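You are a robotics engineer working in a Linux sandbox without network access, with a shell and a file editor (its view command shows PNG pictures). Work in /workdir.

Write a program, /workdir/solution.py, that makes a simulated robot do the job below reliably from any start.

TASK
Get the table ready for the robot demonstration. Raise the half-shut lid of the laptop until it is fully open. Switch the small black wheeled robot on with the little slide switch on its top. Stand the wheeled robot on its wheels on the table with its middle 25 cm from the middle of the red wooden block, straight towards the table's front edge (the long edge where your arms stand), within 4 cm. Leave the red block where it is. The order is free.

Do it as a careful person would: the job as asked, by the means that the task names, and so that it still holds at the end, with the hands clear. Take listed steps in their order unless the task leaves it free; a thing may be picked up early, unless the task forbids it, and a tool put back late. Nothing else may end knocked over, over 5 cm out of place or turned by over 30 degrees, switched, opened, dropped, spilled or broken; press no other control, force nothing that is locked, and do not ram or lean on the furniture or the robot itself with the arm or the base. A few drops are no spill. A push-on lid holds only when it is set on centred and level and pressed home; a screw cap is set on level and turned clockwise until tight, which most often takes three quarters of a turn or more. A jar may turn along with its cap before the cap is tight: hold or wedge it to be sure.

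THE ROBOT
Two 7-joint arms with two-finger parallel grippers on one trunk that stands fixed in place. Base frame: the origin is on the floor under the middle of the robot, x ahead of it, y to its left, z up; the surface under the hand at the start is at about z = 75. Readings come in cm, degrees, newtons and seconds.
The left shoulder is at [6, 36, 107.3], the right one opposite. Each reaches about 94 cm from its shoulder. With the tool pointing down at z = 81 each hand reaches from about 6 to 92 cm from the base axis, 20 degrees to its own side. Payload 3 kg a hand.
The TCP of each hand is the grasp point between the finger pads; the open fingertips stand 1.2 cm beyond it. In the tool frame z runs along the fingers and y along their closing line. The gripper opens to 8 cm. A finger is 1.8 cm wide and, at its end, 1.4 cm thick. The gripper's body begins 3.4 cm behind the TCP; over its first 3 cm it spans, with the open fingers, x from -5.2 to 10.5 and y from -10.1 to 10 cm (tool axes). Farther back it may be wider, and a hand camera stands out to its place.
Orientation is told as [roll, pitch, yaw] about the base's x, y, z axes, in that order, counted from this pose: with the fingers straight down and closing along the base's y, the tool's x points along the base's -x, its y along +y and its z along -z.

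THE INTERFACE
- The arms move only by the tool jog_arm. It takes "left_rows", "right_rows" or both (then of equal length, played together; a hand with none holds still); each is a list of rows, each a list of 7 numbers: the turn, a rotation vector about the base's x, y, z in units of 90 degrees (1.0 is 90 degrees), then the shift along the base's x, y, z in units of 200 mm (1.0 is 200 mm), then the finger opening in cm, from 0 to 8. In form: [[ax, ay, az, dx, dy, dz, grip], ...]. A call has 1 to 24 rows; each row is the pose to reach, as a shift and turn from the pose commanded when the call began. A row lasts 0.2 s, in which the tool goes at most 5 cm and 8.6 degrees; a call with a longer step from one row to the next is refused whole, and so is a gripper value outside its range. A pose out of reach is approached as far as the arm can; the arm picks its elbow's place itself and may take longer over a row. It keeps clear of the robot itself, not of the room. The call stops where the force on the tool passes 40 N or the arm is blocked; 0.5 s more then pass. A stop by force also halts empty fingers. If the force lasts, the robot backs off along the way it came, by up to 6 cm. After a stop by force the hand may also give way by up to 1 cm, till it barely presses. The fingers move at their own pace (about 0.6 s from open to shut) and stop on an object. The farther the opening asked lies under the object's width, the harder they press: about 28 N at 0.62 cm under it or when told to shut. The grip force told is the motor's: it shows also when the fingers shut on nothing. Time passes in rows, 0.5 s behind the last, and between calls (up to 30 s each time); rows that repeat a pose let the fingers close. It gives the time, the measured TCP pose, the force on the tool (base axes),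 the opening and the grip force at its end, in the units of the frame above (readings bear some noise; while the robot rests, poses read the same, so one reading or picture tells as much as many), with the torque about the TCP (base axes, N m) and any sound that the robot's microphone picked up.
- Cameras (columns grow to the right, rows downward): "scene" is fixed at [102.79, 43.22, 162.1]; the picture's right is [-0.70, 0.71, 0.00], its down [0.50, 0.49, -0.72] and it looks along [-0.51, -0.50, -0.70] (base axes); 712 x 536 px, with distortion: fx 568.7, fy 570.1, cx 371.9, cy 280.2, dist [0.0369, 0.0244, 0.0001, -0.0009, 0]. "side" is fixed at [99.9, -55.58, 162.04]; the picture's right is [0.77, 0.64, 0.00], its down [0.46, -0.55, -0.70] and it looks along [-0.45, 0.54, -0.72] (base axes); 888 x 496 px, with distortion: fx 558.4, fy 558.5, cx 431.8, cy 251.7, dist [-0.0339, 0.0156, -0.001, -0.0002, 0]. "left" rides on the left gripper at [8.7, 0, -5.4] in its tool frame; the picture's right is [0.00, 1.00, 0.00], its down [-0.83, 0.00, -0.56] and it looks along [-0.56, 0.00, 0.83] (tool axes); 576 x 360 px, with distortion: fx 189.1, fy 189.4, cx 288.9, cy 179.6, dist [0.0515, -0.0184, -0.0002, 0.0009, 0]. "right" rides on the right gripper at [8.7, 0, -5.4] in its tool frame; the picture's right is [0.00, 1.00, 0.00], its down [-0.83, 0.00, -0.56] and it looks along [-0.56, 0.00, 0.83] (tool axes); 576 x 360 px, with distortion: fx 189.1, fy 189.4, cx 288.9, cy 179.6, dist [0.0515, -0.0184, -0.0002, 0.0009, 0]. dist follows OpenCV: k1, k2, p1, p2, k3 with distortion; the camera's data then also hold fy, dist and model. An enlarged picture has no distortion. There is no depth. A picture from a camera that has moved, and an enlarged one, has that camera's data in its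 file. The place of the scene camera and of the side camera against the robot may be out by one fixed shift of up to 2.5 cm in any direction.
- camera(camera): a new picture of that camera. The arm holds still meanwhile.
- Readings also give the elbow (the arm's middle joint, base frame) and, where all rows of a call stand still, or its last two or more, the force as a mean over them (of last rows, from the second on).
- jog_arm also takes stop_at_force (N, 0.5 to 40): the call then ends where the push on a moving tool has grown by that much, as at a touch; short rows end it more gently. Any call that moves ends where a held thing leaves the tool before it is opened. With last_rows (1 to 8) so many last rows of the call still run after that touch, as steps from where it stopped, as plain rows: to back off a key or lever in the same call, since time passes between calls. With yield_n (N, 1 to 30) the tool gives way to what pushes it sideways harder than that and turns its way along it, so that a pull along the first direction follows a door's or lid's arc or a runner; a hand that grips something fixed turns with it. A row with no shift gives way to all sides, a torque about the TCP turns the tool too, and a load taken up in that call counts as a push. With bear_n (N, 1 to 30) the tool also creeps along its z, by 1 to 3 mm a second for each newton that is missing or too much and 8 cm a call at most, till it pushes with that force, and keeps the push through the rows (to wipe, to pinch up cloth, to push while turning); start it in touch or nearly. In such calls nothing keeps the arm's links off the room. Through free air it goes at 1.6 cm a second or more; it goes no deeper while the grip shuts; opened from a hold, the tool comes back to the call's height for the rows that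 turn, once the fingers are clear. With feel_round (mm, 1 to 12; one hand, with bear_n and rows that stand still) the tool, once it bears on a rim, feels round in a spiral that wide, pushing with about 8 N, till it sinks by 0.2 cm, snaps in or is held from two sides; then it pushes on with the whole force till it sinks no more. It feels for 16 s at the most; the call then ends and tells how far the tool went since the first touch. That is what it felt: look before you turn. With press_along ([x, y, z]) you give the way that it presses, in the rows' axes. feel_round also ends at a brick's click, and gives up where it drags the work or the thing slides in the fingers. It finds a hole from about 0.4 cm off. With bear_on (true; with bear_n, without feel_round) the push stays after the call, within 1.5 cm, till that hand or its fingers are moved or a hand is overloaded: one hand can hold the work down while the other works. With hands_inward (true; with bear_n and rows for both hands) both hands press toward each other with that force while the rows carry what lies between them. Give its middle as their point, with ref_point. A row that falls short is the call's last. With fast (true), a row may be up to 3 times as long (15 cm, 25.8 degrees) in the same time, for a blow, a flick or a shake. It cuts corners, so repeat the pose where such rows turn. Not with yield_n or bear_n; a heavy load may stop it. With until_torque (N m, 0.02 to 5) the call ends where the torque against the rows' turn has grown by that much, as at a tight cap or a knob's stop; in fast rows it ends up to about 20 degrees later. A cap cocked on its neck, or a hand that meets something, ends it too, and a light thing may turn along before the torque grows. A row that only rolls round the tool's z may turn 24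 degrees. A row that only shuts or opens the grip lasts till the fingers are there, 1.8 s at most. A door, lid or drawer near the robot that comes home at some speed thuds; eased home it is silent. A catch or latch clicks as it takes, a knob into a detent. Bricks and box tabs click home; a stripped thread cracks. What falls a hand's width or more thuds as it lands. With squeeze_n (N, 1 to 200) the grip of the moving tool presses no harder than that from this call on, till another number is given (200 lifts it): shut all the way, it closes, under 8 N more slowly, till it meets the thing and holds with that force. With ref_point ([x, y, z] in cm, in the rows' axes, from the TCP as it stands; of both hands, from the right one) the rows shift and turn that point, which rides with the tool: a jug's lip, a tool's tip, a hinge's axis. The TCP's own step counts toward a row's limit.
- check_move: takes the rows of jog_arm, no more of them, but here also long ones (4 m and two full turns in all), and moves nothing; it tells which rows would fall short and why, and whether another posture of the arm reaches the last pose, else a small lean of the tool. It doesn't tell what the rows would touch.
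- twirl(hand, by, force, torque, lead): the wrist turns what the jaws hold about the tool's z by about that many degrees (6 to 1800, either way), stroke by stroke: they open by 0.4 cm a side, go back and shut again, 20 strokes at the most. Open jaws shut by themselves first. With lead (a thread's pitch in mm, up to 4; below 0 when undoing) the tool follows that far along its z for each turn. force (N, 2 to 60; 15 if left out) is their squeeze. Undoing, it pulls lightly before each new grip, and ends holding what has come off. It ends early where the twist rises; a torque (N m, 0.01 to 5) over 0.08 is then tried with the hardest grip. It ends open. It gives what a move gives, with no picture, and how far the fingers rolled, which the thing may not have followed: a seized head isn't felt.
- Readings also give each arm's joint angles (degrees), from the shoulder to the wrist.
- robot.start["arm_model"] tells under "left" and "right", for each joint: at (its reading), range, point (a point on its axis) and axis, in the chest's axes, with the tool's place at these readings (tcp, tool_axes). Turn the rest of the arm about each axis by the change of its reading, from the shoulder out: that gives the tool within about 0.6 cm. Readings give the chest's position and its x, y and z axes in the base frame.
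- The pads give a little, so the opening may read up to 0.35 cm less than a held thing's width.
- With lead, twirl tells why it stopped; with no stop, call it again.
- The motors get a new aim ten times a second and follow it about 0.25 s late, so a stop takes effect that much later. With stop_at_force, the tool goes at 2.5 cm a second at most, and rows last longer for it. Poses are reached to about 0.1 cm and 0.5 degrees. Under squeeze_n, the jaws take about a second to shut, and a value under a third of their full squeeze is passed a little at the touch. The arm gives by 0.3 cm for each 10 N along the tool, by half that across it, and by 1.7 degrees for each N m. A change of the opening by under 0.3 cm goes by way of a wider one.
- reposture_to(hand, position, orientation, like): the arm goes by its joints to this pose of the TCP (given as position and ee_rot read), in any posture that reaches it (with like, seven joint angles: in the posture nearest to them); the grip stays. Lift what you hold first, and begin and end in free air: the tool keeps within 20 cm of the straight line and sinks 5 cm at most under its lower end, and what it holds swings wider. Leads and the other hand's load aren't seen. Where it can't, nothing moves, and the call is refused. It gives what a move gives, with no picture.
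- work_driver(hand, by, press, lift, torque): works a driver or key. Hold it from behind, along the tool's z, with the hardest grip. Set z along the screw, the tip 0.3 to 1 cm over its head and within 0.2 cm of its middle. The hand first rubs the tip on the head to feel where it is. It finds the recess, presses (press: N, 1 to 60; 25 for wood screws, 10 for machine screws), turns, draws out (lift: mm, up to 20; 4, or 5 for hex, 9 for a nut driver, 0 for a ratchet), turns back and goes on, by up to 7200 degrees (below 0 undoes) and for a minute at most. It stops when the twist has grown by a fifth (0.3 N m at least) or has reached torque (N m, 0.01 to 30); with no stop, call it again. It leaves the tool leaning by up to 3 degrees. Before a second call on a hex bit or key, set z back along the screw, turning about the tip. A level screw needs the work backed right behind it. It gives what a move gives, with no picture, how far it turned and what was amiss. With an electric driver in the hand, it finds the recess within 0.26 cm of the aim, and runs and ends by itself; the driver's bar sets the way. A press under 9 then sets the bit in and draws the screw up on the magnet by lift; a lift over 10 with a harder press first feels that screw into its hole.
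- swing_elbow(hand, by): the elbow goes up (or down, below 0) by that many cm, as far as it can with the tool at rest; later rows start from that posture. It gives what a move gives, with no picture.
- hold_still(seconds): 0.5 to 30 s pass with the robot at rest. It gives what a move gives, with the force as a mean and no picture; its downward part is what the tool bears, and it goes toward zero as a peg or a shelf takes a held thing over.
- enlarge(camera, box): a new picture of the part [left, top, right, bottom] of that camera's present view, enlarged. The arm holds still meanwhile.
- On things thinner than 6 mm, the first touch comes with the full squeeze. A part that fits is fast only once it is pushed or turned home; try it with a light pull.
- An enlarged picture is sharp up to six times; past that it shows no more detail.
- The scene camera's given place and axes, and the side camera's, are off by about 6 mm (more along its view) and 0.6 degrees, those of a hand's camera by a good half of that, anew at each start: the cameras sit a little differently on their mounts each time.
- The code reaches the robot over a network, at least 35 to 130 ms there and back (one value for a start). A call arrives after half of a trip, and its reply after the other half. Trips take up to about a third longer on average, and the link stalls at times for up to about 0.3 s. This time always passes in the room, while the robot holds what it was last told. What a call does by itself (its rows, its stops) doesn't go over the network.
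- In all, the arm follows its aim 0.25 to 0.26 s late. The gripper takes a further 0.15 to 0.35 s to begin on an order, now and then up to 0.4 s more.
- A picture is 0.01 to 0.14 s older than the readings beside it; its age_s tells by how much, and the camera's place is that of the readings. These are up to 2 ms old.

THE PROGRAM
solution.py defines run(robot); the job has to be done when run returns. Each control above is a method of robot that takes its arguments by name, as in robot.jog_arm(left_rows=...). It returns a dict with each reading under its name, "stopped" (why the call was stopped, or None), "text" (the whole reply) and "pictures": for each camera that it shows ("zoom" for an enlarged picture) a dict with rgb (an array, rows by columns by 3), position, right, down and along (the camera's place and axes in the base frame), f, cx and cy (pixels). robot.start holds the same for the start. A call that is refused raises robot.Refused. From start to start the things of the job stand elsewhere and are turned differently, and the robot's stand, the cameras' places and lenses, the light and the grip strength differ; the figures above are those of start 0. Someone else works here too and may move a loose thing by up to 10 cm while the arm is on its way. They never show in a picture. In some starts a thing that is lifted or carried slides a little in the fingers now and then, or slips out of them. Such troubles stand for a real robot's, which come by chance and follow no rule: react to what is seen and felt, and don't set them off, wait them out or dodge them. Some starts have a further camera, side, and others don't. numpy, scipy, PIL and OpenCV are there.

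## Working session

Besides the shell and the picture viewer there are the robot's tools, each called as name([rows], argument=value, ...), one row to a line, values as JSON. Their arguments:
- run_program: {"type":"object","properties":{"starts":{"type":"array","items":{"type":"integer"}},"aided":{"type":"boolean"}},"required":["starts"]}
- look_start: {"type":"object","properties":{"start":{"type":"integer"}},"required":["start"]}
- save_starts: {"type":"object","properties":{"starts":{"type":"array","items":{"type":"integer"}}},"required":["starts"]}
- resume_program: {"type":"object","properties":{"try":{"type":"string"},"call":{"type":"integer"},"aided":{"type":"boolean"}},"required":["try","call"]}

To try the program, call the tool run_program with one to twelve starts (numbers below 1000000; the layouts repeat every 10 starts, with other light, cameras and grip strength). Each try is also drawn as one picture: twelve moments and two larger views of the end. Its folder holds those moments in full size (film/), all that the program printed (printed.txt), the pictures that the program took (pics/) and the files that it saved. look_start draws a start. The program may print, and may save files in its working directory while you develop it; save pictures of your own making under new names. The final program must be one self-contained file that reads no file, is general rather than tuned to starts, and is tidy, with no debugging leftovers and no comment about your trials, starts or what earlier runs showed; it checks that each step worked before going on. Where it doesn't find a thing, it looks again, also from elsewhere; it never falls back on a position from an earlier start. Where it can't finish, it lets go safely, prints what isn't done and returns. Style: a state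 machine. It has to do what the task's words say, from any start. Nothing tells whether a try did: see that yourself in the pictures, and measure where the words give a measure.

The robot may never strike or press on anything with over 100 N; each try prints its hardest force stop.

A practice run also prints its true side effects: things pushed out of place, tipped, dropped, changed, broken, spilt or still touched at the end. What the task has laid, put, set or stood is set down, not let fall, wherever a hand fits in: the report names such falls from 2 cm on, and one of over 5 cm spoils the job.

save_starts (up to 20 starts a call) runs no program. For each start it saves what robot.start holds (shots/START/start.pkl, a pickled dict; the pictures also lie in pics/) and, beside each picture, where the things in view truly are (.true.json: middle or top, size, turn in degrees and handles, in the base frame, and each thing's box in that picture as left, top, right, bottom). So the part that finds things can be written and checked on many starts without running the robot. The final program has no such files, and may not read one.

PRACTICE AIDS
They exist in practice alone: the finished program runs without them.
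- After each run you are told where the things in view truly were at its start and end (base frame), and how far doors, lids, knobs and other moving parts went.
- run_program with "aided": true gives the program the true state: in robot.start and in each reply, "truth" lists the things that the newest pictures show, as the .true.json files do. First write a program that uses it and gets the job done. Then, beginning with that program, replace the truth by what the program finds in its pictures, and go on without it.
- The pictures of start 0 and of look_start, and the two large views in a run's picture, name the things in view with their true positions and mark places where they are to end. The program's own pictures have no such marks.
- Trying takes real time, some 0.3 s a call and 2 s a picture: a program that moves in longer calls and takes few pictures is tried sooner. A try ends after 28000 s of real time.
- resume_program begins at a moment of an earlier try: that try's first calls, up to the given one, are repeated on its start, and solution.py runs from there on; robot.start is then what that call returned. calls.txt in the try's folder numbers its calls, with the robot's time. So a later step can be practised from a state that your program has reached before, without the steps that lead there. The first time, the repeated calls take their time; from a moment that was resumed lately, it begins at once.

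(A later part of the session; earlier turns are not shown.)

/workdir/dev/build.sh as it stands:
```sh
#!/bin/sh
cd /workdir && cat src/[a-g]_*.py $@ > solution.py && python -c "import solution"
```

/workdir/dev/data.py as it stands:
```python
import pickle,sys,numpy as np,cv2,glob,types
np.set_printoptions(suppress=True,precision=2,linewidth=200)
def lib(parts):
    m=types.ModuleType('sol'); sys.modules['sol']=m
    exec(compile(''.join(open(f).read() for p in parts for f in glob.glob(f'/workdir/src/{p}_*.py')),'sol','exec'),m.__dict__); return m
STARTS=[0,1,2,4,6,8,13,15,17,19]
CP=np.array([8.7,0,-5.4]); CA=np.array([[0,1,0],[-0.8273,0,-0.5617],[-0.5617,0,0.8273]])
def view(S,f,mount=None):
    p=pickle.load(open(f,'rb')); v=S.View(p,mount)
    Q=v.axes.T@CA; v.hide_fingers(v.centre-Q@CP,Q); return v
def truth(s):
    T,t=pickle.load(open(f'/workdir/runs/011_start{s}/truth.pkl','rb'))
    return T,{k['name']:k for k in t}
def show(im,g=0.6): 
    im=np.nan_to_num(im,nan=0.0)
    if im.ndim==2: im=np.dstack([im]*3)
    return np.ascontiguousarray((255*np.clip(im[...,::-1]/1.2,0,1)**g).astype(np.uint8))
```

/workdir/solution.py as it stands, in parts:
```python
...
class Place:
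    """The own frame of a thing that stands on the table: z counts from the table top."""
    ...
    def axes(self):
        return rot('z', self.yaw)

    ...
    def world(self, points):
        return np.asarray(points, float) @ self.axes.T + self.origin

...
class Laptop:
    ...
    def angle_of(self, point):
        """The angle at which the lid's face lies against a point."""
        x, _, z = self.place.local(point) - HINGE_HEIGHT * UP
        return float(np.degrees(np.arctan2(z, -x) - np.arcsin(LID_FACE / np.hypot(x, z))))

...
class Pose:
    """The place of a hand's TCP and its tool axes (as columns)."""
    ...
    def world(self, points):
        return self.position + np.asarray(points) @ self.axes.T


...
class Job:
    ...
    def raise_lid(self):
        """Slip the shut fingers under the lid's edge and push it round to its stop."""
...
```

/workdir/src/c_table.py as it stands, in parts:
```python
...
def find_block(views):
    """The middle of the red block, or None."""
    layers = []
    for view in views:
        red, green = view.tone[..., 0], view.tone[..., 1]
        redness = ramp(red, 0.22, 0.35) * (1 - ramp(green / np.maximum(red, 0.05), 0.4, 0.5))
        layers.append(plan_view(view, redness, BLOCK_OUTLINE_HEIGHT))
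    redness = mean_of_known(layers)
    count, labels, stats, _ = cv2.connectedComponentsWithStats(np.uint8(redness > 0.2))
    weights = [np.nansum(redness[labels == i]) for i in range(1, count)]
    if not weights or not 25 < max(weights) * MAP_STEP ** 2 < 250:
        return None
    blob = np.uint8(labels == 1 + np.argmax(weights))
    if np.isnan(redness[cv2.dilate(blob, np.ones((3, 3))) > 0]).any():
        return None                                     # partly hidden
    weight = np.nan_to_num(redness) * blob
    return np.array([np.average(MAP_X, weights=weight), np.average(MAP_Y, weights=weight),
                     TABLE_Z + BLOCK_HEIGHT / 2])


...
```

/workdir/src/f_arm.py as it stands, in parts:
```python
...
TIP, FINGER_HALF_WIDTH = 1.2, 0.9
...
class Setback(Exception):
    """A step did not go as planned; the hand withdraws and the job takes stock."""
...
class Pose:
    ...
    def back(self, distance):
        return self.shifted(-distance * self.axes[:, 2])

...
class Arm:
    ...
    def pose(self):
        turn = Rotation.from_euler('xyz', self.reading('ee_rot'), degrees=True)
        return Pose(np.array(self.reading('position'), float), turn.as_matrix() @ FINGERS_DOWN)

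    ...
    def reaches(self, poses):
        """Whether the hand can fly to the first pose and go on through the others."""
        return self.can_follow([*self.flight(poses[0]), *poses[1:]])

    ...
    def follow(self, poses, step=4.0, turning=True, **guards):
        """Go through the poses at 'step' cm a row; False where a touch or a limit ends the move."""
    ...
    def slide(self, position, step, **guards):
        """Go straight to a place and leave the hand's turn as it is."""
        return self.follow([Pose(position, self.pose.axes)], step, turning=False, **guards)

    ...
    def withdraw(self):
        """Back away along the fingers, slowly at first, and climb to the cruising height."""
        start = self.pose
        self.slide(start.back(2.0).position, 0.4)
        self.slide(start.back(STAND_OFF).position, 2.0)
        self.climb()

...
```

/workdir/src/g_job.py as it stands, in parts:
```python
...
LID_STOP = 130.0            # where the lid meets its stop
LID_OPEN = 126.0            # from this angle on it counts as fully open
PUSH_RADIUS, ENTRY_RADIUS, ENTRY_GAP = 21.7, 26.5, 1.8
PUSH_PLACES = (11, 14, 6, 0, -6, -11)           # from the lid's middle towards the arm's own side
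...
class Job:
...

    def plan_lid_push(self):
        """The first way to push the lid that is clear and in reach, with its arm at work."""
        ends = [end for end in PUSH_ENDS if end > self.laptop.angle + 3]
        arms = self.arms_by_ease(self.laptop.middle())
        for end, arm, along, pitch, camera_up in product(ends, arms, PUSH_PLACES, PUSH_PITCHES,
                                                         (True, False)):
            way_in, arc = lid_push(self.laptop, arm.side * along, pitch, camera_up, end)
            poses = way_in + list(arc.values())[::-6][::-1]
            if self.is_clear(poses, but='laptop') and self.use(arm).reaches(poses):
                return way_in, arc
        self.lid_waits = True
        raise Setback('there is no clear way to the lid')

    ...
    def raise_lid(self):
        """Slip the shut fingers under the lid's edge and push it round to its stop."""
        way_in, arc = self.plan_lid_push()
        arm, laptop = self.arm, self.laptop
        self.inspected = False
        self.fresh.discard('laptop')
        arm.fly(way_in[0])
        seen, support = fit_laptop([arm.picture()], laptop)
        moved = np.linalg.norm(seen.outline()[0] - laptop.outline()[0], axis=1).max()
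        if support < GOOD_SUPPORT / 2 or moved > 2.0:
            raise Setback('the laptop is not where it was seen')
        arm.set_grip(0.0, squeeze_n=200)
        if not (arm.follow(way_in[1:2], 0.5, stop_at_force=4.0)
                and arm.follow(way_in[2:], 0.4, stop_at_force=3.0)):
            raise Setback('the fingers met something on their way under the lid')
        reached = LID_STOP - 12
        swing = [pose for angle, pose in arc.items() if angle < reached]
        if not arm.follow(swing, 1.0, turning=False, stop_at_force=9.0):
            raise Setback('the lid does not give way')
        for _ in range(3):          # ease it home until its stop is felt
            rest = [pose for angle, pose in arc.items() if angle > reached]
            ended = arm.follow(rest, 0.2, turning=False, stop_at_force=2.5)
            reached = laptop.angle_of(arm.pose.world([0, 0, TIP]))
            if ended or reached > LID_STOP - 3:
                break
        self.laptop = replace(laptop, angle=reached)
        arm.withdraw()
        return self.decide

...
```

run_program(starts=[30510,41621,52732,63843,74954,85065,96176,107287,218398,329409])

```text
start 30510: the program ran to its end; ended at 282 s after 185 calls; force stops 0; side effects: none; picture: runs/023_start30510/film.png
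truly, at the start (base frame, cm): laptop lid middle [85.7, -15.3, 83.4], turned to 35.0 degrees (shut 0.0, open 105.0); wheeled robot middle [54.0, -9.7, 81.4], turned -140.0 degrees; table middle [69.5, 40.0, 37.5], turned -90.0 degrees; obstacle block middle [58.8, 18.3, 79.5], turned 0.0 degrees; right robot wheel middle [58.8, -12.5, 77.9], turned to -0.0 degrees (shut 0.0, open 360.0)
truly, at the end (base frame, cm): laptop lid middle [98.7, -27.1, 84.6], turned to 130.0 degrees (shut 0.0, open 105.0); robot power switch middle [35.4, 16.7, 84.6], slid to 0.7 (shut 0.0, open 0.7); wheeled robot middle [33.9, 17.8, 81.4], turned -141.0 degrees; table middle [69.5, 40.0, 37.5], turned -90.0 degrees
truly, parts that move: laptop lid turns from 0 (shut) to 105 (open) degrees: 35 at the start, 35 to 130 on the way, 130 at the end; right robot wheel turns from 0 (shut) to 360 (open) degrees: -0 at the start, -0 to 1.7 on the way, 0.1 at the end; left robot wheel turns from 0 (shut) to 360 (open) degrees: -0 at the start, -0 to 1.6 on the way, 0.2 at the end; trackpad slides from 0 (shut) to 1 (open) mm: -0 at the start, -0 to -0 on the way, -0 at the end; down arrow key slides from 0 (shut) to 2 (open) mm: -0 at the start, -0 to -0 on the way, -0 at the end; up arrow key slides from 0 (shut) to 2 (open) mm: -0 at the start, -0 to -0 on the way, -0 at the end; right arrow key slides from 0 (shut) to 2 (open) mm: -0 at the start, -0 to -0 on the way, -0 at the end; left arrow key slides from 0 (shut) to 2 (open) mm: -0 at the start, -0 to -0 on the way, -0 at the end
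The table is ready.

start 41621: the program ran to its end; ended at 282 s after 189 calls; force stops 0; side effects: none; picture: runs/023_start41621/film.png
truly, at the start (base frame, cm): laptop lid middle [85.7, -20.3, 83.4], turned to 35.0 degrees (shut 0.0, open 105.0); robot power switch middle [55.1, -16.2, 84.6], slid to 0.0 (shut 0.0, open 0.7); wheeled robot middle [54.0, -14.7, 81.4], turned -140.0 degrees; table middle [69.5, 35.0, 37.5], turned -90.0 degrees; obstacle block middle [59.8, 22.3, 79.5], turned 0.0 degrees; right robot wheel middle [58.8, -17.5, 77.9], turned to -0.0 degrees (shut 0.0, open 360.0); left robot wheel middle [52.1, -9.4, 77.9], turned to -0.0 degrees (shut 0.0, open 360.0)
truly, at the end (base frame, cm): laptop lid middle [98.7, -32.1, 84.6], turned to 130.0 degrees (shut 0.0, open 105.0); robot power switch middle [36.7, 20.7, 84.6], slid to 0.7 (shut 0.0, open 0.7); wheeled robot middle [35.1, 21.8, 81.4], turned -141.0 degrees; table middle [69.5, 35.0, 37.5], turned -90.0 degrees
truly, parts that move: laptop lid turns from 0 (shut) to 105 (open) degrees: 35 at the start, 35 to 130 on the way, 130 at the end; robot power switch slides from 0 (shut) to 7 (open) mm: 0 at the start, 0 to 7 on the way, 7 at the end; right robot wheel turns from 0 (shut) to 360 (open) degrees: -0 at the start, -0.1 to 2.2 on the way, -0.1 at the end; left robot wheel turns from 0 (shut) to 360 (open) degrees: -0 at the start, -0.1 to 1.4 on the way, 0.3 at the end; trackpad slides from 0 (shut) to 1 (open) mm: -0 at the start, -0 to -0 on the way, -0 at the end; down arrow key slides from 0 (shut) to 2 (open) mm: -0 at the start, -0 to -0 on the way, -0 at the end; up arrow key slides from 0 (shut) to 2 (open) mm: -0 at the start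, -0 to -0 on the way, -0 at the end; right arrow key slides from 0 (shut) to 2 (open) mm: -0 at the start, -0 to -0 on the way, -0 at the end
The table is ready.

start 52732: the program ran to its end; ended at 315 s after 213 calls; force stops 0; side effects: none; picture: runs/023_start52732/film.png
truly, at the start (base frame, cm): laptop lid middle [85.7, -10.3, 83.4], turned to 35.0 degrees (shut 0.0, open 105.0); robot power switch middle [55.1, -6.2, 84.6], slid to 0.0 (shut 0.0, open 0.7); wheeled robot middle [54.0, -4.7, 81.4], turned -140.0 degrees; table middle [69.5, 45.0, 37.5], turned -90.0 degrees; obstacle block middle [56.4, 26.4, 79.5], turned 0.0 degrees
truly, at the end (base frame, cm): laptop lid middle [98.7, -22.1, 84.6], turned to 130.0 degrees (shut 0.0, open 105.0); robot power switch middle [33.5, 25.1, 84.6], slid to 0.7 (shut 0.0, open 0.7); wheeled robot middle [31.9, 26.2, 81.4], turned -142.0 degrees; table middle [69.5, 45.0, 37.5], turned -90.0 degrees
truly, parts that move: laptop lid turns from 0 (shut) to 105 (open) degrees: 35 at the start, 35 to 130 on the way, 130 at the end; robot power switch slides from 0 (shut) to 7 (open) mm: 0 at the start, 0 to 7 on the way, 7 at the end; right robot wheel turns from 0 (shut) to 360 (open) degrees: -0 at the start, -2.4 to 0.8 on the way, -2.1 at the end; left robot wheel turns from 0 (shut) to 360 (open) degrees: -0 at the start, -0 to 2.5 on the way, 2.5 at the end; trackpad slides from 0 (shut) to 1 (open) mm: -0 at the start, -0 to -0 on the way, -0 at the end; down arrow key slides from 0 (shut) to 2 (open) mm: -0 at the start, -0 to -0 on the way, -0 at the end; right arrow key slides from 0 (shut) to 2 (open) mm: -0 at the start, -0 to -0 on the way, -0 at the end; second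 shift key slides from 0 (shut) to 2 (open) mm: -0 at the start, -0 to -0 on the way, -0 at the end
The table is ready.

start 63843: the program ran to its end; ended at 352 s after 235 calls; force stops 0; side effects: none; picture: runs/023_start63843/film.png
truly, at the start (base frame, cm): laptop lid middle [85.7, -15.3, 83.4], turned to 35.0 degrees (shut 0.0, open 105.0); robot power switch middle [55.1, -11.2, 84.6], slid to 0.0 (shut 0.0, open 0.7); wheeled robot middle [54.0, -9.7, 81.4], turned -140.0 degrees; table middle [69.5, 40.0, 37.5], turned -90.0 degrees; obstacle block middle [56.6, 27.1, 79.5], turned 0.0 degrees; right robot wheel middle [58.8, -12.5, 77.9], turned to -0.0 degrees (shut 0.0, open 360.0); right arrow key middle [75.7, -23.5, 76.2], slid to -0.0 (shut 0.0, open 0.2); down arrow key middle [77.0, -22.1, 76.2], slid to -0.0 (shut 0.0, open 0.2); second shift key middle [77.9, -23.9, 76.2], slid to -0.0 (shut 0.0, open 0.2); enter key middle [79.0, -25.6, 76.2], slid to -0.0 (shut 0.0, open 0.2)
truly, at the end (base frame, cm): laptop lid middle [98.7, -27.1, 84.6], turned to 130.0 degrees (shut 0.0, open 105.0); robot power switch middle [33.3, 26.0, 84.6], slid to 0.7 (shut 0.0, open 0.7); wheeled robot middle [31.7, 27.1, 81.4], turned -142.0 degrees; table middle [69.5, 40.0, 37.5], turned -90.0 degrees
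truly, parts that move: laptop lid turns from 0 (shut) to 105 (open) degrees: 35 at the start, 35 to 130 on the way, 130 at the end; robot power switch slides from 0 (shut) to 7 (open) mm: 0 at the start, 0 to 7 on the way, 7 at the end; right robot wheel turns from 0 (shut) to 360 (open) degrees: -0 at the start, -0.6 to 10.8 on the way, 8.2 at the end; right arrow key slides from 0 (shut) to 2 (open) mm: -0 at the start, -0 to -0 on the way, -0 at the end; down arrow key slides from 0 (shut) to 2 (open) mm: -0 at the start, -0 to -0 on the way, -0 at the end; second shift key slides from 0 (shut) to 2 (open) mm: -0 at the start, -0 to -0 on the way, -0 at the end; enter key slides from 0 (shut) to 2 (open) mm: -0 at the start, -0 to -0 on the way, -0 at the end; left robot wheel turns from 0 (shut) to 360 (open) degrees: -0 at the start, -0.2 to 7.6 on the way, 6.7 at the end
carry: the carry was held up
The table is ready.

start 74954: the program ran to its end; ended at 271 s after 186 calls; force stops 0; side effects: none; picture: runs/023_start74954/film.png
truly, at the start (base frame, cm): laptop lid middle [85.7, -15.3, 83.4], turned to 35.0 degrees (shut 0.0, open 105.0); robot power switch middle [55.1, -11.2, 84.6], slid to 0.0 (shut 0.0, open 0.7); wheeled robot middle [54.0, -9.7, 81.4], turned -140.0 degrees; table middle [69.5, 40.0, 37.5], turned -90.0 degrees; obstacle block middle [61.8, 16.2, 79.5], turned 0.0 degrees
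truly, at the end (base frame, cm): laptop lid middle [98.7, -27.1, 84.6], turned to 130.0 degrees (shut 0.0, open 105.0); robot power switch middle [38.4, 14.7, 84.6], slid to 0.7 (shut 0.0, open 0.7); wheeled robot middle [36.8, 15.8, 81.4], turned -141.0 degrees; table middle [69.5, 40.0, 37.5], turned -90.0 degrees
truly, parts that move: laptop lid turns from 0 (shut) to 105 (open) degrees: 35 at the start, 35 to 130 on the way, 130 at the end; robot power switch slides from 0 (shut) to 7 (open) mm: 0 at the start, 0 to 7 on the way, 7 at the end; right robot wheel turns from 0 (shut) to 360 (open) degrees: -0 at the start, -1.4 to 1.4 on the way, -1.4 at the end; left robot wheel turns from 0 (shut) to 360 (open) degrees: -0 at the start, -0.1 to 0.9 on the way, 0.3 at the end; trackpad slides from 0 (shut) to 1 (open) mm: -0 at the start, -0 to -0 on the way, -0 at the end; down arrow key slides from 0 (shut) to 2 (open) mm: -0 at the start, -0 to -0 on the way, -0 at the end; up arrow key slides from 0 (shut) to 2 (open) mm: -0 at the start, -0 to -0 on the way, -0 at the end; right arrow key slides from 0 (shut) to 2 (open) mm: -0 at the start, -0 to -0 on the way, -0 at the end
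The table is ready.

start 85065: the program ran to its end; ended at 271 s after 183 calls; force stops 0; side effects: none; picture: runs/023_start85065/film.png
truly, at the start (base frame, cm): laptop lid middle [85.7, -15.3, 83.4], turned to 35.0 degrees (shut 0.0, open 105.0); wheeled robot middle [54.0, -9.7, 81.4], turned -140.0 degrees; table middle [69.5, 40.0, 37.5], turned -90.0 degrees; obstacle block middle [62.2, 17.9, 79.5], turned 0.0 degrees; right robot wheel middle [58.8, -12.5, 77.9], turned to -0.0 degrees (shut 0.0, open 360.0); right arrow key middle [75.7, -23.5, 76.2], slid to -0.0 (shut 0.0, open 0.2); down arrow key middle [77.0, -22.1, 76.2], slid to -0.0 (shut 0.0, open 0.2); second shift key middle [77.9, -23.9, 76.2], slid to -0.0 (shut 0.0, open 0.2); enter key middle [79.0, -25.6, 76.2], slid to -0.0 (shut 0.0, open 0.2); backslash key middle [79.9, -27.4, 76.2], slid to -0.0 (shut 0.0, open 0.2); up arrow key middle [78.3, -20.7, 76.2], slid to -0.0 (shut 0.0, open 0.2); left robot wheel middle [52.1, -4.4, 77.9], turned to -0.0 degrees (shut 0.0, open 360.0); close bracket key middle [81.2, -26.0, 76.2], slid to -0.0 (shut 0.0, open 0.2); delete key middle [81.6, -28.3, 76.2], slid to -0.0 (shut 0.0, open 0.2); quote key middle [80.7, -23.6, 76.2], slid to -0.0 (shut 0.0, open 0.2); slash key middle [80.0, -21.7, 76.2], slid to -0.0 (shut 0.0, open 0.2)
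truly, at the end (base frame, cm): laptop lid middle [98.7, -27.1, 84.6], turned to 130.0 degrees (shut 0.0, open 105.0); robot power switch middle [39.0, 16.6, 84.6], slid to 0.7 (shut 0.0, open 0.7); wheeled robot middle [37.4, 17.7, 81.4], turned -141.0 degrees; table middle [69.5, 40.0, 37.5], turned -90.0 degrees
truly, parts that move: laptop lid turns from 0 (shut) to 105 (open) degrees: 35 at the start, 35 to 130 on the way, 130 at the end; right robot wheel turns from 0 (shut) to 360 (open) degrees: -0 at the start, -2.3 to -0 on the way, -2.3 at the end; right arrow key slides from 0 (shut) to 2 (open) mm: -0 at the start, -0 to -0 on the way, -0 at the end; down arrow key slides from 0 (shut) to 2 (open) mm: -0 at the start, -0 to -0 on the way, -0 at the end; second shift key slides from 0 (shut) to 2 (open) mm: -0 at the start, -0 to -0 on the way, -0 at the end; enter key slides from 0 (shut) to 2 (open) mm: -0 at the start, -0 to -0 on the way, -0 at the end; backslash key slides from 0 (shut) to 2 (open) mm: -0 at the start, -0 to -0 on the way, -0 at the end; up arrow key slides from 0 (shut) to 2 (open) mm: -0 at the start, -0 to -0 on the way, -0 at the end
The table is ready.

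start 96176: the program ran to its end; ended at 268 s after 181 calls; force stops 0; side effects: none; picture: runs/023_start96176/film.png
truly, at the start (base frame, cm): laptop lid middle [85.7, -20.3, 83.4], turned to 35.0 degrees (shut 0.0, open 105.0); robot power switch middle [55.1, -16.2, 84.6], slid to 0.0 (shut 0.0, open 0.7); wheeled robot middle [54.0, -14.7, 81.4], turned -140.0 degrees; table middle [69.5, 35.0, 37.5], turned -90.0 degrees; left robot wheel middle [52.1, -9.4, 77.9], turned to -0.0 degrees (shut 0.0, open 360.0); right robot wheel middle [58.8, -17.5, 77.9], turned to -0.0 degrees (shut 0.0, open 360.0)
truly, at the end (base frame, cm): laptop lid middle [98.7, -32.1, 84.6], turned to 130.0 degrees (shut 0.0, open 105.0); robot power switch middle [40.2, 9.5, 84.6], slid to 0.7 (shut 0.0, open 0.7); wheeled robot middle [38.7, 10.6, 81.4], turned -141.0 degrees; table middle [69.5, 35.0, 37.5], turned -90.0 degrees
truly, parts that move: laptop lid turns from 0 (shut) to 105 (open) degrees: 35 at the start, 35 to 130 on the way, 130 at the end; robot power switch slides from 0 (shut) to 7 (open) mm: 0 at the start, 0 to 7 on the way, 7 at the end; left robot wheel turns from 0 (shut) to 360 (open) degrees: -0 at the start, -0 to 1.2 on the way, 0.6 at the end; right robot wheel turns from 0 (shut) to 360 (open) degrees: -0 at the start, -0 to 2.5 on the way, 0.8 at the end; trackpad slides from 0 (shut) to 1 (open) mm: -0 at the start, -0 to -0 on the way, -0 at the end; down arrow key slides from 0 (shut) to 2 (open) mm: -0 at the start, -0 to -0 on the way, -0 at the end; up arrow key slides from 0 (shut) to 2 (open) mm: -0 at the start, -0 to -0 on the way, -0 at the end; right arrow key slides from 0 (shut) to 2 (open) mm: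 -0 at the start, -0 to -0 on the way, -0 at the end
The table is ready.

start 107287: the program ran to its end; ended at 280 s after 190 calls; force stops 0; side effects: none; picture: runs/023_start107287/film.png
truly, at the start (base frame, cm): laptop lid middle [85.7, -20.3, 83.4], turned to 35.0 degrees (shut 0.0, open 105.0); wheeled robot middle [54.0, -14.7, 81.4], turned -140.0 degrees; table middle [69.5, 35.0, 37.5], turned -90.0 degrees; obstacle block middle [58.4, 20.4, 79.5], turned 0.0 degrees
truly, at the end (base frame, cm): laptop lid middle [98.2, -31.7, 85.1], turned to 125.9 degrees (shut 0.0, open 105.0); robot power switch middle [35.0, 19.3, 84.6], slid to 0.7 (shut 0.0, open 0.7); wheeled robot middle [33.4, 20.4, 81.4], turned -142.0 degrees; table middle [69.5, 35.0, 37.5], turned -90.0 degrees
truly, parts that move: laptop lid turns from 0 (shut) to 105 (open) degrees: 35 at the start, 35 to 125.9 on the way, 125.9 at the end; right robot wheel turns from 0 (shut) to 360 (open) degrees: -0 at the start, -2.7 to 3.9 on the way, 3.9 at the end; left robot wheel turns from 0 (shut) to 360 (open) degrees: -0 at the start, -0.2 to 9.6 on the way, 9.6 at the end; trackpad slides from 0 (shut) to 1 (open) mm: -0 at the start, -0 to -0 on the way, -0 at the end; down arrow key slides from 0 (shut) to 2 (open) mm: -0 at the start, -0 to -0 on the way, -0 at the end; up arrow key slides from 0 (shut) to 2 (open) mm: -0 at the start, -0 to -0 on the way, -0 at the end; right arrow key slides from 0 (shut) to 2 (open) mm: -0 at the start, -0 to -0 on the way, -0 at the end; left arrow key slides from 0 (shut) to 2 (open) mm: -0 at the start, -0 to -0 on the way, -0 at the end
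The table is ready.

start 218398: the program ran to its end; ended at 280 s after 184 calls; force stops 0; side effects: none; picture: runs/023_start218398/film.png
truly, at the start (base frame, cm): laptop lid middle [85.7, -5.3, 83.4], turned to 35.0 degrees (shut 0.0, open 105.0); robot power switch middle [55.1, -1.2, 84.6], slid to 0.0 (shut 0.0, open 0.7); wheeled robot middle [54.0, 0.3, 81.4], turned -140.0 degrees; table middle [69.5, 50.0, 37.5], turned -90.0 degrees; obstacle block middle [57.9, 25.1, 79.5], turned 0.0 degrees
truly, at the end (base frame, cm): laptop lid middle [98.7, -17.1, 84.6], turned to 130.0 degrees (shut 0.0, open 105.0); robot power switch middle [34.4, 24.0, 84.6], slid to 0.7 (shut 0.0, open 0.7); wheeled robot middle [32.8, 25.1, 81.4], turned -141.0 degrees; table middle [69.5, 50.0, 37.5], turned -90.0 degrees
truly, parts that move: laptop lid turns from 0 (shut) to 105 (open) degrees: 35 at the start, 35 to 130 on the way, 130 at the end; robot power switch slides from 0 (shut) to 7 (open) mm: 0 at the start, 0 to 7 on the way, 7 at the end; right robot wheel turns from 0 (shut) to 360 (open) degrees: -0 at the start, -1.9 to 0.1 on the way, -1.9 at the end; left robot wheel turns from 0 (shut) to 360 (open) degrees: -0 at the start, -2.5 to 0.5 on the way, -2.5 at the end; trackpad slides from 0 (shut) to 1 (open) mm: -0 at the start, -0 to -0 on the way, -0 at the end; right arrow key slides from 0 (shut) to 2 (open) mm: -0 at the start, -0 to -0 on the way, -0 at the end; space key slides from 0 (shut) to 2 (open) mm: -0 at the start, -0 to -0 on the way, -0 at the end; n key slides from 0 (shut) to 2 (open) mm: -0 at the start, -0 to -0 on the way, -0 at the end
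The table is ready.

start 329409: the program ran to its end; ended at 293 s after 198 calls; force stops 0; side effects: none; picture: runs/023_start329409/film.png
truly, at the start (base frame, cm): laptop lid middle [85.7, -15.3, 83.4], turned to 35.0 degrees (shut 0.0, open 105.0); robot power switch middle [55.1, -11.2, 84.6], slid to 0.0 (shut 0.0, open 0.7); wheeled robot middle [54.0, -9.7, 81.4], turned -140.0 degrees; table middle [69.5, 40.0, 37.5], turned -90.0 degrees; obstacle block middle [61.1, 22.8, 79.5], turned 0.0 degrees; left robot wheel middle [52.1, -4.4, 77.9], turned to -0.0 degrees (shut 0.0, open 360.0); right robot wheel middle [58.8, -12.5, 77.9], turned to -0.0 degrees (shut 0.0, open 360.0)
truly, at the end (base frame, cm): laptop lid middle [98.7, -27.1, 84.6], turned to 130.0 degrees (shut 0.0, open 105.0); robot power switch middle [38.0, 21.6, 84.6], slid to 0.7 (shut 0.0, open 0.7); wheeled robot middle [36.5, 22.7, 81.4], turned -141.0 degrees; table middle [69.5, 40.0, 37.5], turned -90.0 degrees
truly, parts that move: laptop lid turns from 0 (shut) to 105 (open) degrees: 35 at the start, 35 to 130 on the way, 130 at the end; robot power switch slides from 0 (shut) to 7 (open) mm: 0 at the start, 0 to 7 on the way, 7 at the end; left robot wheel turns from 0 (shut) to 360 (open) degrees: -0 at the start, -1.5 to 0.7 on the way, -1.5 at the end; right robot wheel turns from 0 (shut) to 360 (open) degrees: -0 at the start, -2.2 to 0.6 on the way, -2.2 at the end; trackpad slides from 0 (shut) to 1 (open) mm: -0 at the start, -0 to -0 on the way, -0 at the end; down arrow key slides from 0 (shut) to 2 (open) mm: -0 at the start, -0 to -0 on the way, -0 at the end; up arrow key slides from 0 (shut) to 2 (open) mm: -0 at the start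, -0 to -0 on the way, -0 at the end; right arrow key slides from 0 (shut) to 2 (open) mm: -0 at the start, -0 to -0 on the way, -0 at the end
The table is ready.
```

```bash
cd /workdir && cp solution.py dev/solution_v023.py && sed -n 20,42p runs/023_start107287/calls.txt | tr '\n' ';'; echo; cat > dev/t9.py <<'E'
import sys,glob,re,numpy as np
sys.path.insert(0,'/workdir/dev')
from data import *
from scipy.spatial.transform import Rotation
S=lib('abcdef')
for d in sorted(glob.glob('/workdir/runs/0[12][16792]_*')):
    try: t=open(d+'/trace.txt').read()
    except: continue
    m=re.search(r'-> laptop \[(.*?)\] (\S+) (\S+)\n== raise_lid(.*?)==',t,re.S)
    if not m: continue
    L=S.Laptop(S.Place(*map(float,m[1].split()),float(m[2])),float(m[3])); out=[]
    for l in m[4].split('\n'):
        if "2.5}" in l:
            p,r,F=[np.array(eval(x)) for x in re.findall(r'\[.*?\]',l)[:3]]
            P=S.Pose(p,Rotation.from_euler('xyz',r,degrees=True).as_matrix()@S.FINGERS_DOWN)
            out.append('%.1f%s(%.1f)'%(L.angle_of(P.world([0,0,1.2])),'S' if 'STOP' in l else '',-F@P.axes[:,2]))
    if out: print(d[14:],*out,end=' | ')
E
python dev/t9.py
```

```text
20 22.4 s hold_still;21 22.4 s enlarge;22 24.1 s check_move;23 29.4 s jog_arm;24 31.4 s jog_arm;25 32.5 s hold_still;26 32.5 s camera;27 34.8 s jog_arm;28 38.7 s jog_arm;29 41.7 s jog_arm;30 51.1 s jog_arm;31 55.8 s jog_arm;32 59.1 s jog_arm;33 61.0 s jog_arm;34 63.4 s jog_arm;35 65.0 s jog_arm;36 66.3 s jog_arm;37 66.3 s check_move;38 67.5 s jog_arm;39 67.6 s check_move;40 73.7 s jog_arm;41 74.8 s hold_still;42 74.9 s enlarge;
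016_start20 127.4(0.1) 131.1S(0.2) | 016_start21 127.0(-0.4) 131.4S(0.6) | 016_start22 119.6S(-0.4) 130.4S(-0.5) | 016_start23 127.6(0.8) 130.5S(0.0) | 016_start24 127.6(0.3) 131.1S(0.1) | 016_start25 127.5(-0.2) 130.7S(2.0) | 016_start26 127.2(0.7) 131.2S(-0.1) | 016_start27 127.3(0.0) 131.0S(1.6) | 016_start28 127.4(1.1) 130.8S(4.1) | 016_start29 127.3(0.0) 131.1S(3.3) | 016_start37 127.3(-0.0) 131.0S(0.4) | 016_start38 127.9(0.3) 130.0S(0.4) | 017_start42 127.5(1.1) 130.8S(2.4) | 017_start43 127.3(0.7) 130.5S(0.7) | 017_start48 121.8S(0.3) 129.8S(0.4) | 017_start49 127.3(-0.3) 131.1S(0.2) | 019_start1019 127.4(-0.1) 131.0S(-0.2) | 019_start110 127.4(0.4) 131.0S(1.3) | 019_start211 127.2(1.2) 131.2S(1.5) | 019_start25 119.7S(0.8) 130.9S(1.1) | 019_start29 127.5(-0.1) 130.9S(0.7) | 019_start312 120.3S(-1.4) 130.8S(-0.1) | 019_start413 120.9S(-0.7) 131.0S(1.1) | 019_start514 127.2(0.7) 130.6S(0.2) | 019_start615 127.5(1.7) 130.9S(1.3) | 019_start716 127.0(-0.1) 131.0S(1.8) | 019_start817 127.9(0.1) 130.8S(3.3) | 019_start918 127.7(0.3) 129.0S(0.8) | 021_start2 118.2S(-0.4) 130.2(-0.1) 130.8S(1.7) | 021_start4 127.4(-0.3) 130.7S(1.4) | 021_start6 116.4S(-0.0) 128.3(0.4) 130.9S(0.9) | 021_start8 127.2(0.8) 129.0S(-0.2) | 
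```

```bash
cd /workdir && python - <<'E'
def sub(p,a,b):
    s=open(p).read(); assert s.count(a)==1,(a,s.count(a)); open(p,'w').write(s.replace(a,b))
g='src/g_job.py'
sub(g,'''        reached = LID_STOP - 12
        swing = [pose for angle, pose in arc.items() if angle < reached]
        if not arm.follow(swing, 1.0, turning=False, stop_at_force=9.0):
            raise Setback('the lid does not give way')
        for _ in range(3):          # ease it home until its stop is felt
            rest = [pose for angle, pose in arc.items() if angle > reached]
            ended = arm.follow(rest, 0.2, turning=False, stop_at_force=2.5)
            reached = laptop.angle_of(arm.pose.world([0, 0, TIP]))
            if ended or reached > LID_STOP - 3:
                break
        self.laptop = replace(laptop, angle=reached)
        arm.withdraw()
''','''        swing = [pose for angle, pose in arc.items() if angle < LID_NEAR_STOP]
        if not arm.follow(swing, 1.0, turning=False, stop_at_force=9.0):
            raise Setback('the lid does not give way')
        self.laptop = replace(laptop, angle=self.ease_home(arc))
        arm.withdraw()
''')
sub(g,'''    def plan_lid_push(self):''','''    def ease_home(self, arc):
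        """Push the lid gently along the last of its arc, and give the angle that it reaches.

        A touch short of the stop counts only when it is felt again at the same angle.
        """
        arm, reached = self.arm, LID_NEAR_STOP
        for _ in range(8):
            rest = [pose for angle, pose in arc.items() if angle > reached]
            ended = arm.follow(rest, 0.2, turning=False, stop_at_force=2.5)
            before, reached = reached, self.laptop.angle_of(arm.pose.world([0, 0, TIP]))
            if ended or reached >= LID_STOP or LID_OPEN < reached < before + 0.5:
                break
            arm.slide(arm.pose.back(0.3).position, 0.3)
        return reached

    # plans

    def plan_lid_push(self):''')
sub(g,'''LID_OPEN = 126.0            # from this angle on it counts as fully open
''','''LID_OPEN = 127.0            # from this angle on it counts as fully open
LID_NEAR_STOP = 118.0       # from this angle on it is pushed gently
''')
sub('src/c_table.py',"count, labels, stats, _ = cv2.connectedComponentsWithStats(np.uint8(redness > 0.2))","count, labels = cv2.connectedComponents(np.uint8(redness > 0.2))")
E
dev/build.sh dev/dbg.py; awk 'length>100{print FILENAME": "FNR": "length}' src/*.py; for s in 52732 329409; do awk '{print $4}' runs/023_start$s/calls.txt | cut -c1 | tr -d '\n'; echo; done; awk '{print $4}' runs/023_start30510/calls.txt | cut -c1 | tr -d '\n'
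```

```text
jjhcjhchcjhcjcjhecjhecjjhcjjjjjjjjjcjcjhecjhecccjhccjhchecjhecjhecjjhecccjhejhjjjjjjhjhjhjhjhjhjhjhjhjhjhjhjhjhhjhjhjjjjcjcjhchecjhecjhecjjheccjhejjjjjjjjjcjccjjhchecjhecjhecjjhecjhecjhecccjhccjhchecjhecjhecjjhejj
jjhcjhchcjhcjcjhecjhecjjhcjjjjjjjjjcjcjhecjhecccjhccjhchecjhecjhecjjhecccjhejhjjjjjjhjhjhjhjhjhjhjhjhjhjhjhjhjhhjhjjjjcjcjhchecjhecjhecjjheccjhejjjjjjjjjcjccjjhchecjhecjhecjjhecjhecjhecccjhccjhchejj
jjhcjhchcjhcjcjhecjhecjjhcjjjjjjjjjcjcjhecjhecccjhccjhchecjhecjhecjjhecccjhejhjjjjjjhjhjhjhjhjhjhjhjhjhjhjhjhhjhjhjjjjcjcjhchecjhecjhecjjheccjhejjjjjjjjjcjccjjhchecjhecjhecccjhccjhchejj
```

run_program(starts=[107287,52732,63843,7008,7018,7023,7031,7046])

```text
start 107287: the program ran to its end; ended at 283 s after 189 calls; force stops 0; side effects: none; picture: runs/024_start107287/film.png
truly, at the start (base frame, cm): laptop lid middle [85.7, -20.3, 83.4], turned to 35.0 degrees (shut 0.0, open 105.0); wheeled robot middle [54.0, -14.7, 81.4], turned -140.0 degrees; table middle [69.5, 35.0, 37.5], turned -90.0 degrees; obstacle block middle [58.4, 20.4, 79.5], turned 0.0 degrees
truly, at the end (base frame, cm): laptop lid middle [98.7, -32.1, 84.6], turned to 130.0 degrees (shut 0.0, open 105.0); robot power switch middle [34.8, 19.1, 84.6], slid to 0.7 (shut 0.0, open 0.7); wheeled robot middle [33.2, 20.2, 81.4], turned -141.0 degrees; table middle [69.5, 35.0, 37.5], turned -90.0 degrees
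truly, parts that move: laptop lid turns from 0 (shut) to 105 (open) degrees: 35 at the start, 35 to 130 on the way, 130 at the end; right robot wheel turns from 0 (shut) to 360 (open) degrees: -0 at the start, -3.9 to 0.1 on the way, -3.9 at the end; left robot wheel turns from 0 (shut) to 360 (open) degrees: -0 at the start, -1.7 to 0.9 on the way, -1.7 at the end; trackpad slides from 0 (shut) to 1 (open) mm: -0 at the start, -0 to -0 on the way, -0 at the end; down arrow key slides from 0 (shut) to 2 (open) mm: -0 at the start, -0 to -0 on the way, -0 at the end; up arrow key slides from 0 (shut) to 2 (open) mm: -0 at the start, -0 to -0 on the way, -0 at the end; right arrow key slides from 0 (shut) to 2 (open) mm: -0 at the start, -0 to -0 on the way, -0 at the end; left arrow key slides from 0 (shut) to 2 (open) mm: -0 at the start, -0 to -0 on the way, -0 at the end
The table is ready.

start 52732: the program ran to its end; ended at 493 s after 339 calls; force stops 0; side effects: none; picture: runs/024_start52732/film.png
truly, at the start (base frame, cm): laptop lid middle [85.7, -10.3, 83.4], turned to 35.0 degrees (shut 0.0, open 105.0); robot power switch middle [55.1, -6.2, 84.6], slid to 0.0 (shut 0.0, open 0.7); wheeled robot middle [54.0, -4.7, 81.4], turned -140.0 degrees; table middle [69.5, 45.0, 37.5], turned -90.0 degrees; obstacle block middle [56.4, 26.4, 79.5], turned 0.0 degrees
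truly, at the end (base frame, cm): laptop lid middle [98.7, -22.1, 84.6], turned to 130.0 degrees (shut 0.0, open 105.0); robot power switch middle [33.6, 25.1, 84.6], slid to 0.7 (shut 0.0, open 0.7); wheeled robot middle [31.9, 26.1, 81.4], turned -139.0 degrees; table middle [69.5, 45.0, 37.5], turned -90.0 degrees
truly, parts that move: laptop lid turns from 0 (shut) to 105 (open) degrees: 35 at the start, 35 to 130 on the way, 130 at the end; robot power switch slides from 0 (shut) to 7 (open) mm: 0 at the start, 0 to 7 on the way, 7 at the end; right robot wheel turns from 0 (shut) to 360 (open) degrees: -0 at the start, -1.4 to 5.7 on the way, 3.8 at the end; left robot wheel turns from 0 (shut) to 360 (open) degrees: -0 at the start, -1.2 to 7.3 on the way, 6.1 at the end; trackpad slides from 0 (shut) to 1 (open) mm: -0 at the start, -0 to -0 on the way, -0 at the end; down arrow key slides from 0 (shut) to 2 (open) mm: -0 at the start, -0 to -0 on the way, -0 at the end; right arrow key slides from 0 (shut) to 2 (open) mm: -0 at the start, -0 to -0 on the way, -0 at the end; second shift key slides from 0 (shut) to 2 (open) mm: -0 at the start, -0 to -0 on the way, -0 at the end
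carry: the wheeled robot has slipped in the fingers
carry: the carry was held up
carry: the wheeled robot has slipped in the fingers
The table is ready.

start 63843: the program ran to its end; ended at 291 s after 192 calls; force stops 0; side effects: none; picture: runs/024_start63843/film.png
truly, at the start (base frame, cm): laptop lid middle [85.7, -15.3, 83.4], turned to 35.0 degrees (shut 0.0, open 105.0); robot power switch middle [55.1, -11.2, 84.6], slid to 0.0 (shut 0.0, open 0.7); wheeled robot middle [54.0, -9.7, 81.4], turned -140.0 degrees; table middle [69.5, 40.0, 37.5], turned -90.0 degrees; obstacle block middle [56.6, 27.1, 79.5], turned 0.0 degrees; right robot wheel middle [58.8, -12.5, 77.9], turned to -0.0 degrees (shut 0.0, open 360.0); right arrow key middle [75.7, -23.5, 76.2], slid to -0.0 (shut 0.0, open 0.2); down arrow key middle [77.0, -22.1, 76.2], slid to -0.0 (shut 0.0, open 0.2); second shift key middle [77.9, -23.9, 76.2], slid to -0.0 (shut 0.0, open 0.2); enter key middle [79.0, -25.6, 76.2], slid to -0.0 (shut 0.0, open 0.2)
truly, at the end (base frame, cm): laptop lid middle [98.7, -27.1, 84.6], turned to 130.0 degrees (shut 0.0, open 105.0); robot power switch middle [33.0, 25.7, 84.6], slid to 0.7 (shut 0.0, open 0.7); wheeled robot middle [31.5, 26.8, 81.4], turned -141.0 degrees; table middle [69.5, 40.0, 37.5], turned -90.0 degrees
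truly, parts that move: laptop lid turns from 0 (shut) to 105 (open) degrees: 35 at the start, 35 to 130 on the way, 130 at the end; robot power switch slides from 0 (shut) to 7 (open) mm: 0 at the start, 0 to 7 on the way, 7 at the end; right robot wheel turns from 0 (shut) to 360 (open) degrees: -0 at the start, -0 to 3 on the way, 1.1 at the end; right arrow key slides from 0 (shut) to 2 (open) mm: -0 at the start, -0 to -0 on the way, -0 at the end; down arrow key slides from 0 (shut) to 2 (open) mm: -0 at the start, -0 to -0 on the way, -0 at the end; second shift key slides from 0 (shut) to 2 (open) mm: -0 at the start, -0 to -0 on the way, -0 at the end; enter key slides from 0 (shut) to 2 (open) mm: -0 at the start, -0 to -0 on the way, -0 at the end; left robot wheel turns from 0 (shut) to 360 (open) degrees: -0 at the start, -0.1 to 3.3 on the way, 2.2 at the end
The table is ready.

start 7008: the program ran to its end; ended at 345 s after 229 calls; force stops 0; side effects: none; picture: runs/024_start7008/film.png
truly, at the start (base frame, cm): laptop lid middle [85.7, -5.3, 83.4], turned to 35.0 degrees (shut 0.0, open 105.0); wheeled robot middle [54.0, 0.3, 81.4], turned -140.0 degrees; table middle [69.5, 50.0, 37.5], turned -90.0 degrees; obstacle block middle [57.9, 25.1, 79.5], turned 0.0 degrees
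truly, at the end (base frame, cm): laptop lid middle [98.7, -17.1, 84.6], turned to 129.5 degrees (shut 0.0, open 105.0); robot power switch middle [33.2, 23.3, 84.6], slid to 0.7 (shut 0.0, open 0.7); wheeled robot middle [31.6, 24.4, 81.4], turned -141.0 degrees; table middle [69.5, 50.0, 37.5], turned -90.0 degrees
truly, parts that move: laptop lid turns from 0 (shut) to 105 (open) degrees: 35 at the start, 35 to 129.5 on the way, 129.5 at the end; right robot wheel turns from 0 (shut) to 360 (open) degrees: -0 at the start, -1.8 to 0.8 on the way, -1.8 at the end; left robot wheel turns from 0 (shut) to 360 (open) degrees: -0 at the start, -1.4 to 0.2 on the way, -1.1 at the end; trackpad slides from 0 (shut) to 1 (open) mm: -0 at the start, -0 to -0 on the way, -0 at the end; right arrow key slides from 0 (shut) to 2 (open) mm: -0 at the start, -0 to -0 on the way, -0 at the end; down arrow key slides from 0 (shut) to 2 (open) mm: -0 at the start, -0 to -0 on the way, -0 at the end; second shift key slides from 0 (shut) to 2 (open) mm: -0 at the start, -0 to -0 on the way, -0 at the end; enter key slides from 0 (shut) to 2 (open) mm: -0 at the start, -0 to -0 on the way, -0 at the end
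carry: the wheeled robot has slipped in the fingers
The table is ready.

start 7018: the program ran to its end; ended at 310 s after 205 calls; force stops 0; side effects: none; picture: runs/024_start7018/film.png
truly, at the start (base frame, cm): laptop lid middle [85.7, -5.3, 83.4], turned to 35.0 degrees (shut 0.0, open 105.0); robot power switch middle [55.1, -1.2, 84.6], slid to 0.0 (shut 0.0, open 0.7); wheeled robot middle [54.0, 0.3, 81.4], turned -140.0 degrees; table middle [69.5, 50.0, 37.5], turned -90.0 degrees; obstacle block middle [57.9, 25.1, 79.5], turned 0.0 degrees; right arrow key middle [75.7, -13.5, 76.2], slid to -0.0 (shut 0.0, open 0.2)
truly, at the end (base frame, cm): laptop lid middle [98.7, -17.1, 84.6], turned to 130.0 degrees (shut 0.0, open 105.0); robot power switch middle [34.3, 23.5, 84.6], slid to 0.7 (shut 0.0, open 0.7); wheeled robot middle [32.7, 24.6, 81.4], turned -142.0 degrees; table middle [69.5, 50.0, 37.5], turned -90.0 degrees
truly, parts that move: laptop lid turns from 0 (shut) to 105 (open) degrees: 35 at the start, 35 to 130 on the way, 130 at the end; robot power switch slides from 0 (shut) to 7 (open) mm: 0 at the start, 0 to 7 on the way, 7 at the end; right arrow key slides from 0 (shut) to 2 (open) mm: -0 at the start, -0 to -0 on the way, -0 at the end; right robot wheel turns from 0 (shut) to 360 (open) degrees: -0 at the start, -1.4 to 0.4 on the way, -1.4 at the end; left robot wheel turns from 0 (shut) to 360 (open) degrees: -0 at the start, -0 to 1.6 on the way, 0.8 at the end; trackpad slides from 0 (shut) to 1 (open) mm: -0 at the start, -0 to -0 on the way, -0 at the end; down arrow key slides from 0 (shut) to 2 (open) mm: -0 at the start, -0 to -0 on the way, -0 at the end; second shift key slides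 from 0 (shut) to 2 (open) mm: -0 at the start, -0 to -0 on the way, -0 at the end
The table is ready.

start 7023: the program ran to its end; ended at 404 s after 271 calls; force stops 0; side effects: none; picture: runs/024_start7023/film.png
truly, at the start (base frame, cm): laptop lid middle [85.7, -15.3, 83.4], turned to 35.0 degrees (shut 0.0, open 105.0); wheeled robot middle [54.0, -9.7, 81.4], turned -140.0 degrees; table middle [69.5, 40.0, 37.5], turned -90.0 degrees; obstacle block middle [56.6, 27.1, 79.5], turned 0.0 degrees
truly, at the end (base frame, cm): laptop lid middle [98.7, -27.1, 84.6], turned to 130.0 degrees (shut 0.0, open 105.0); robot power switch middle [33.3, 25.6, 84.6], slid to 0.7 (shut 0.0, open 0.7); wheeled robot middle [31.7, 26.6, 81.4], turned -140.0 degrees; table middle [69.5, 40.0, 37.5], turned -90.0 degrees
truly, parts that move: laptop lid turns from 0 (shut) to 105 (open) degrees: 35 at the start, 35 to 130 on the way, 130 at the end; right robot wheel turns from 0 (shut) to 360 (open) degrees: -0 at the start, -0 to 4.3 on the way, 1.2 at the end; left robot wheel turns from 0 (shut) to 360 (open) degrees: -0 at the start, -0.3 to 10.4 on the way, 8.8 at the end; trackpad slides from 0 (shut) to 1 (open) mm: -0 at the start, -0 to -0 on the way, -0 at the end; down arrow key slides from 0 (shut) to 2 (open) mm: -0 at the start, -0 to -0 on the way, -0 at the end; up arrow key slides from 0 (shut) to 2 (open) mm: -0 at the start, -0 to -0 on the way, -0 at the end; right arrow key slides from 0 (shut) to 2 (open) mm: -0 at the start, -0 to -0 on the way, -0 at the end; left arrow key slides from 0 (shut) to 2 (open) mm: -0 at the start, -0 to -0 on the way, -0 at the end
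carry: the carry was held up
carry: the wheeled robot has slipped in the fingers
The table is ready.

start 7031: the program ran to its end; ended at 281 s after 190 calls; force stops 0; side effects: none; picture: runs/024_start7031/film.png
truly, at the start (base frame, cm): laptop lid middle [85.7, -20.3, 83.4], turned to 35.0 degrees (shut 0.0, open 105.0); wheeled robot middle [54.0, -14.7, 81.4], turned -140.0 degrees; table middle [69.5, 35.0, 37.5], turned -90.0 degrees; obstacle block middle [59.8, 22.3, 79.5], turned 0.0 degrees; left robot wheel middle [52.1, -9.4, 77.9], turned to -0.0 degrees (shut 0.0, open 360.0)
truly, at the end (base frame, cm): laptop lid middle [98.7, -32.1, 84.6], turned to 130.0 degrees (shut 0.0, open 105.0); robot power switch middle [36.4, 20.4, 84.6], slid to 0.7 (shut 0.0, open 0.7); wheeled robot middle [34.8, 21.5, 81.4], turned -142.0 degrees; table middle [69.5, 35.0, 37.5], turned -90.0 degrees
truly, parts that move: laptop lid turns from 0 (shut) to 105 (open) degrees: 35 at the start, 35 to 130 on the way, 130 at the end; left robot wheel turns from 0 (shut) to 360 (open) degrees: -0 at the start, -1 to -0 on the way, -1 at the end; right robot wheel turns from 0 (shut) to 360 (open) degrees: -0 at the start, -2.3 to 0.5 on the way, -2.3 at the end; trackpad slides from 0 (shut) to 1 (open) mm: -0 at the start, -0 to -0 on the way, -0 at the end; up arrow key slides from 0 (shut) to 2 (open) mm: -0 at the start, -0 to -0 on the way, -0 at the end; down arrow key slides from 0 (shut) to 2 (open) mm: -0 at the start, -0 to -0 on the way, -0 at the end; left arrow key slides from 0 (shut) to 2 (open) mm: -0 at the start, -0 to -0 on the way, -0 at the end; right arrow key slides from 0 (shut) to 2 (open) mm: -0 at the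 start, -0 to -0 on the way, -0 at the end
The table is ready.

start 7046: the program ran to its end; ended at 270 s after 183 calls; force stops 0; side effects: none; picture: runs/024_start7046/film.png
truly, at the start (base frame, cm): laptop lid middle [85.7, -20.3, 83.4], turned to 35.0 degrees (shut 0.0, open 105.0); wheeled robot middle [54.0, -14.7, 81.4], turned -140.0 degrees; table middle [69.5, 35.0, 37.5], turned -90.0 degrees; obstacle block middle [63.3, 10.8, 79.5], turned 0.0 degrees
truly, at the end (base frame, cm): laptop lid middle [98.7, -32.1, 84.6], turned to 130.0 degrees (shut 0.0, open 105.0); robot power switch middle [39.7, 9.6, 84.6], slid to 0.7 (shut 0.0, open 0.7); wheeled robot middle [38.1, 10.7, 81.4], turned -142.0 degrees; table middle [69.5, 35.0, 37.5], turned -90.0 degrees
truly, parts that move: laptop lid turns from 0 (shut) to 105 (open) degrees: 35 at the start, 35 to 130 on the way, 130 at the end; right robot wheel turns from 0 (shut) to 360 (open) degrees: -0 at the start, -1.5 to 0.9 on the way, -1.5 at the end; left robot wheel turns from 0 (shut) to 360 (open) degrees: -0 at the start, -0.4 to 0.4 on the way, -0.4 at the end; trackpad slides from 0 (shut) to 1 (open) mm: -0 at the start, -0 to -0 on the way, -0 at the end; down arrow key slides from 0 (shut) to 2 (open) mm: -0 at the start, -0 to -0 on the way, -0 at the end; up arrow key slides from 0 (shut) to 2 (open) mm: -0 at the start, -0 to -0 on the way, -0 at the end; right arrow key slides from 0 (shut) to 2 (open) mm: -0 at the start, -0 to -0 on the way, -0 at the end; left arrow key slides from 0 (shut) to 2 (open) mm: -0 at the start, -0 to -0 on the way, -0 at the end
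The table is ready.
```

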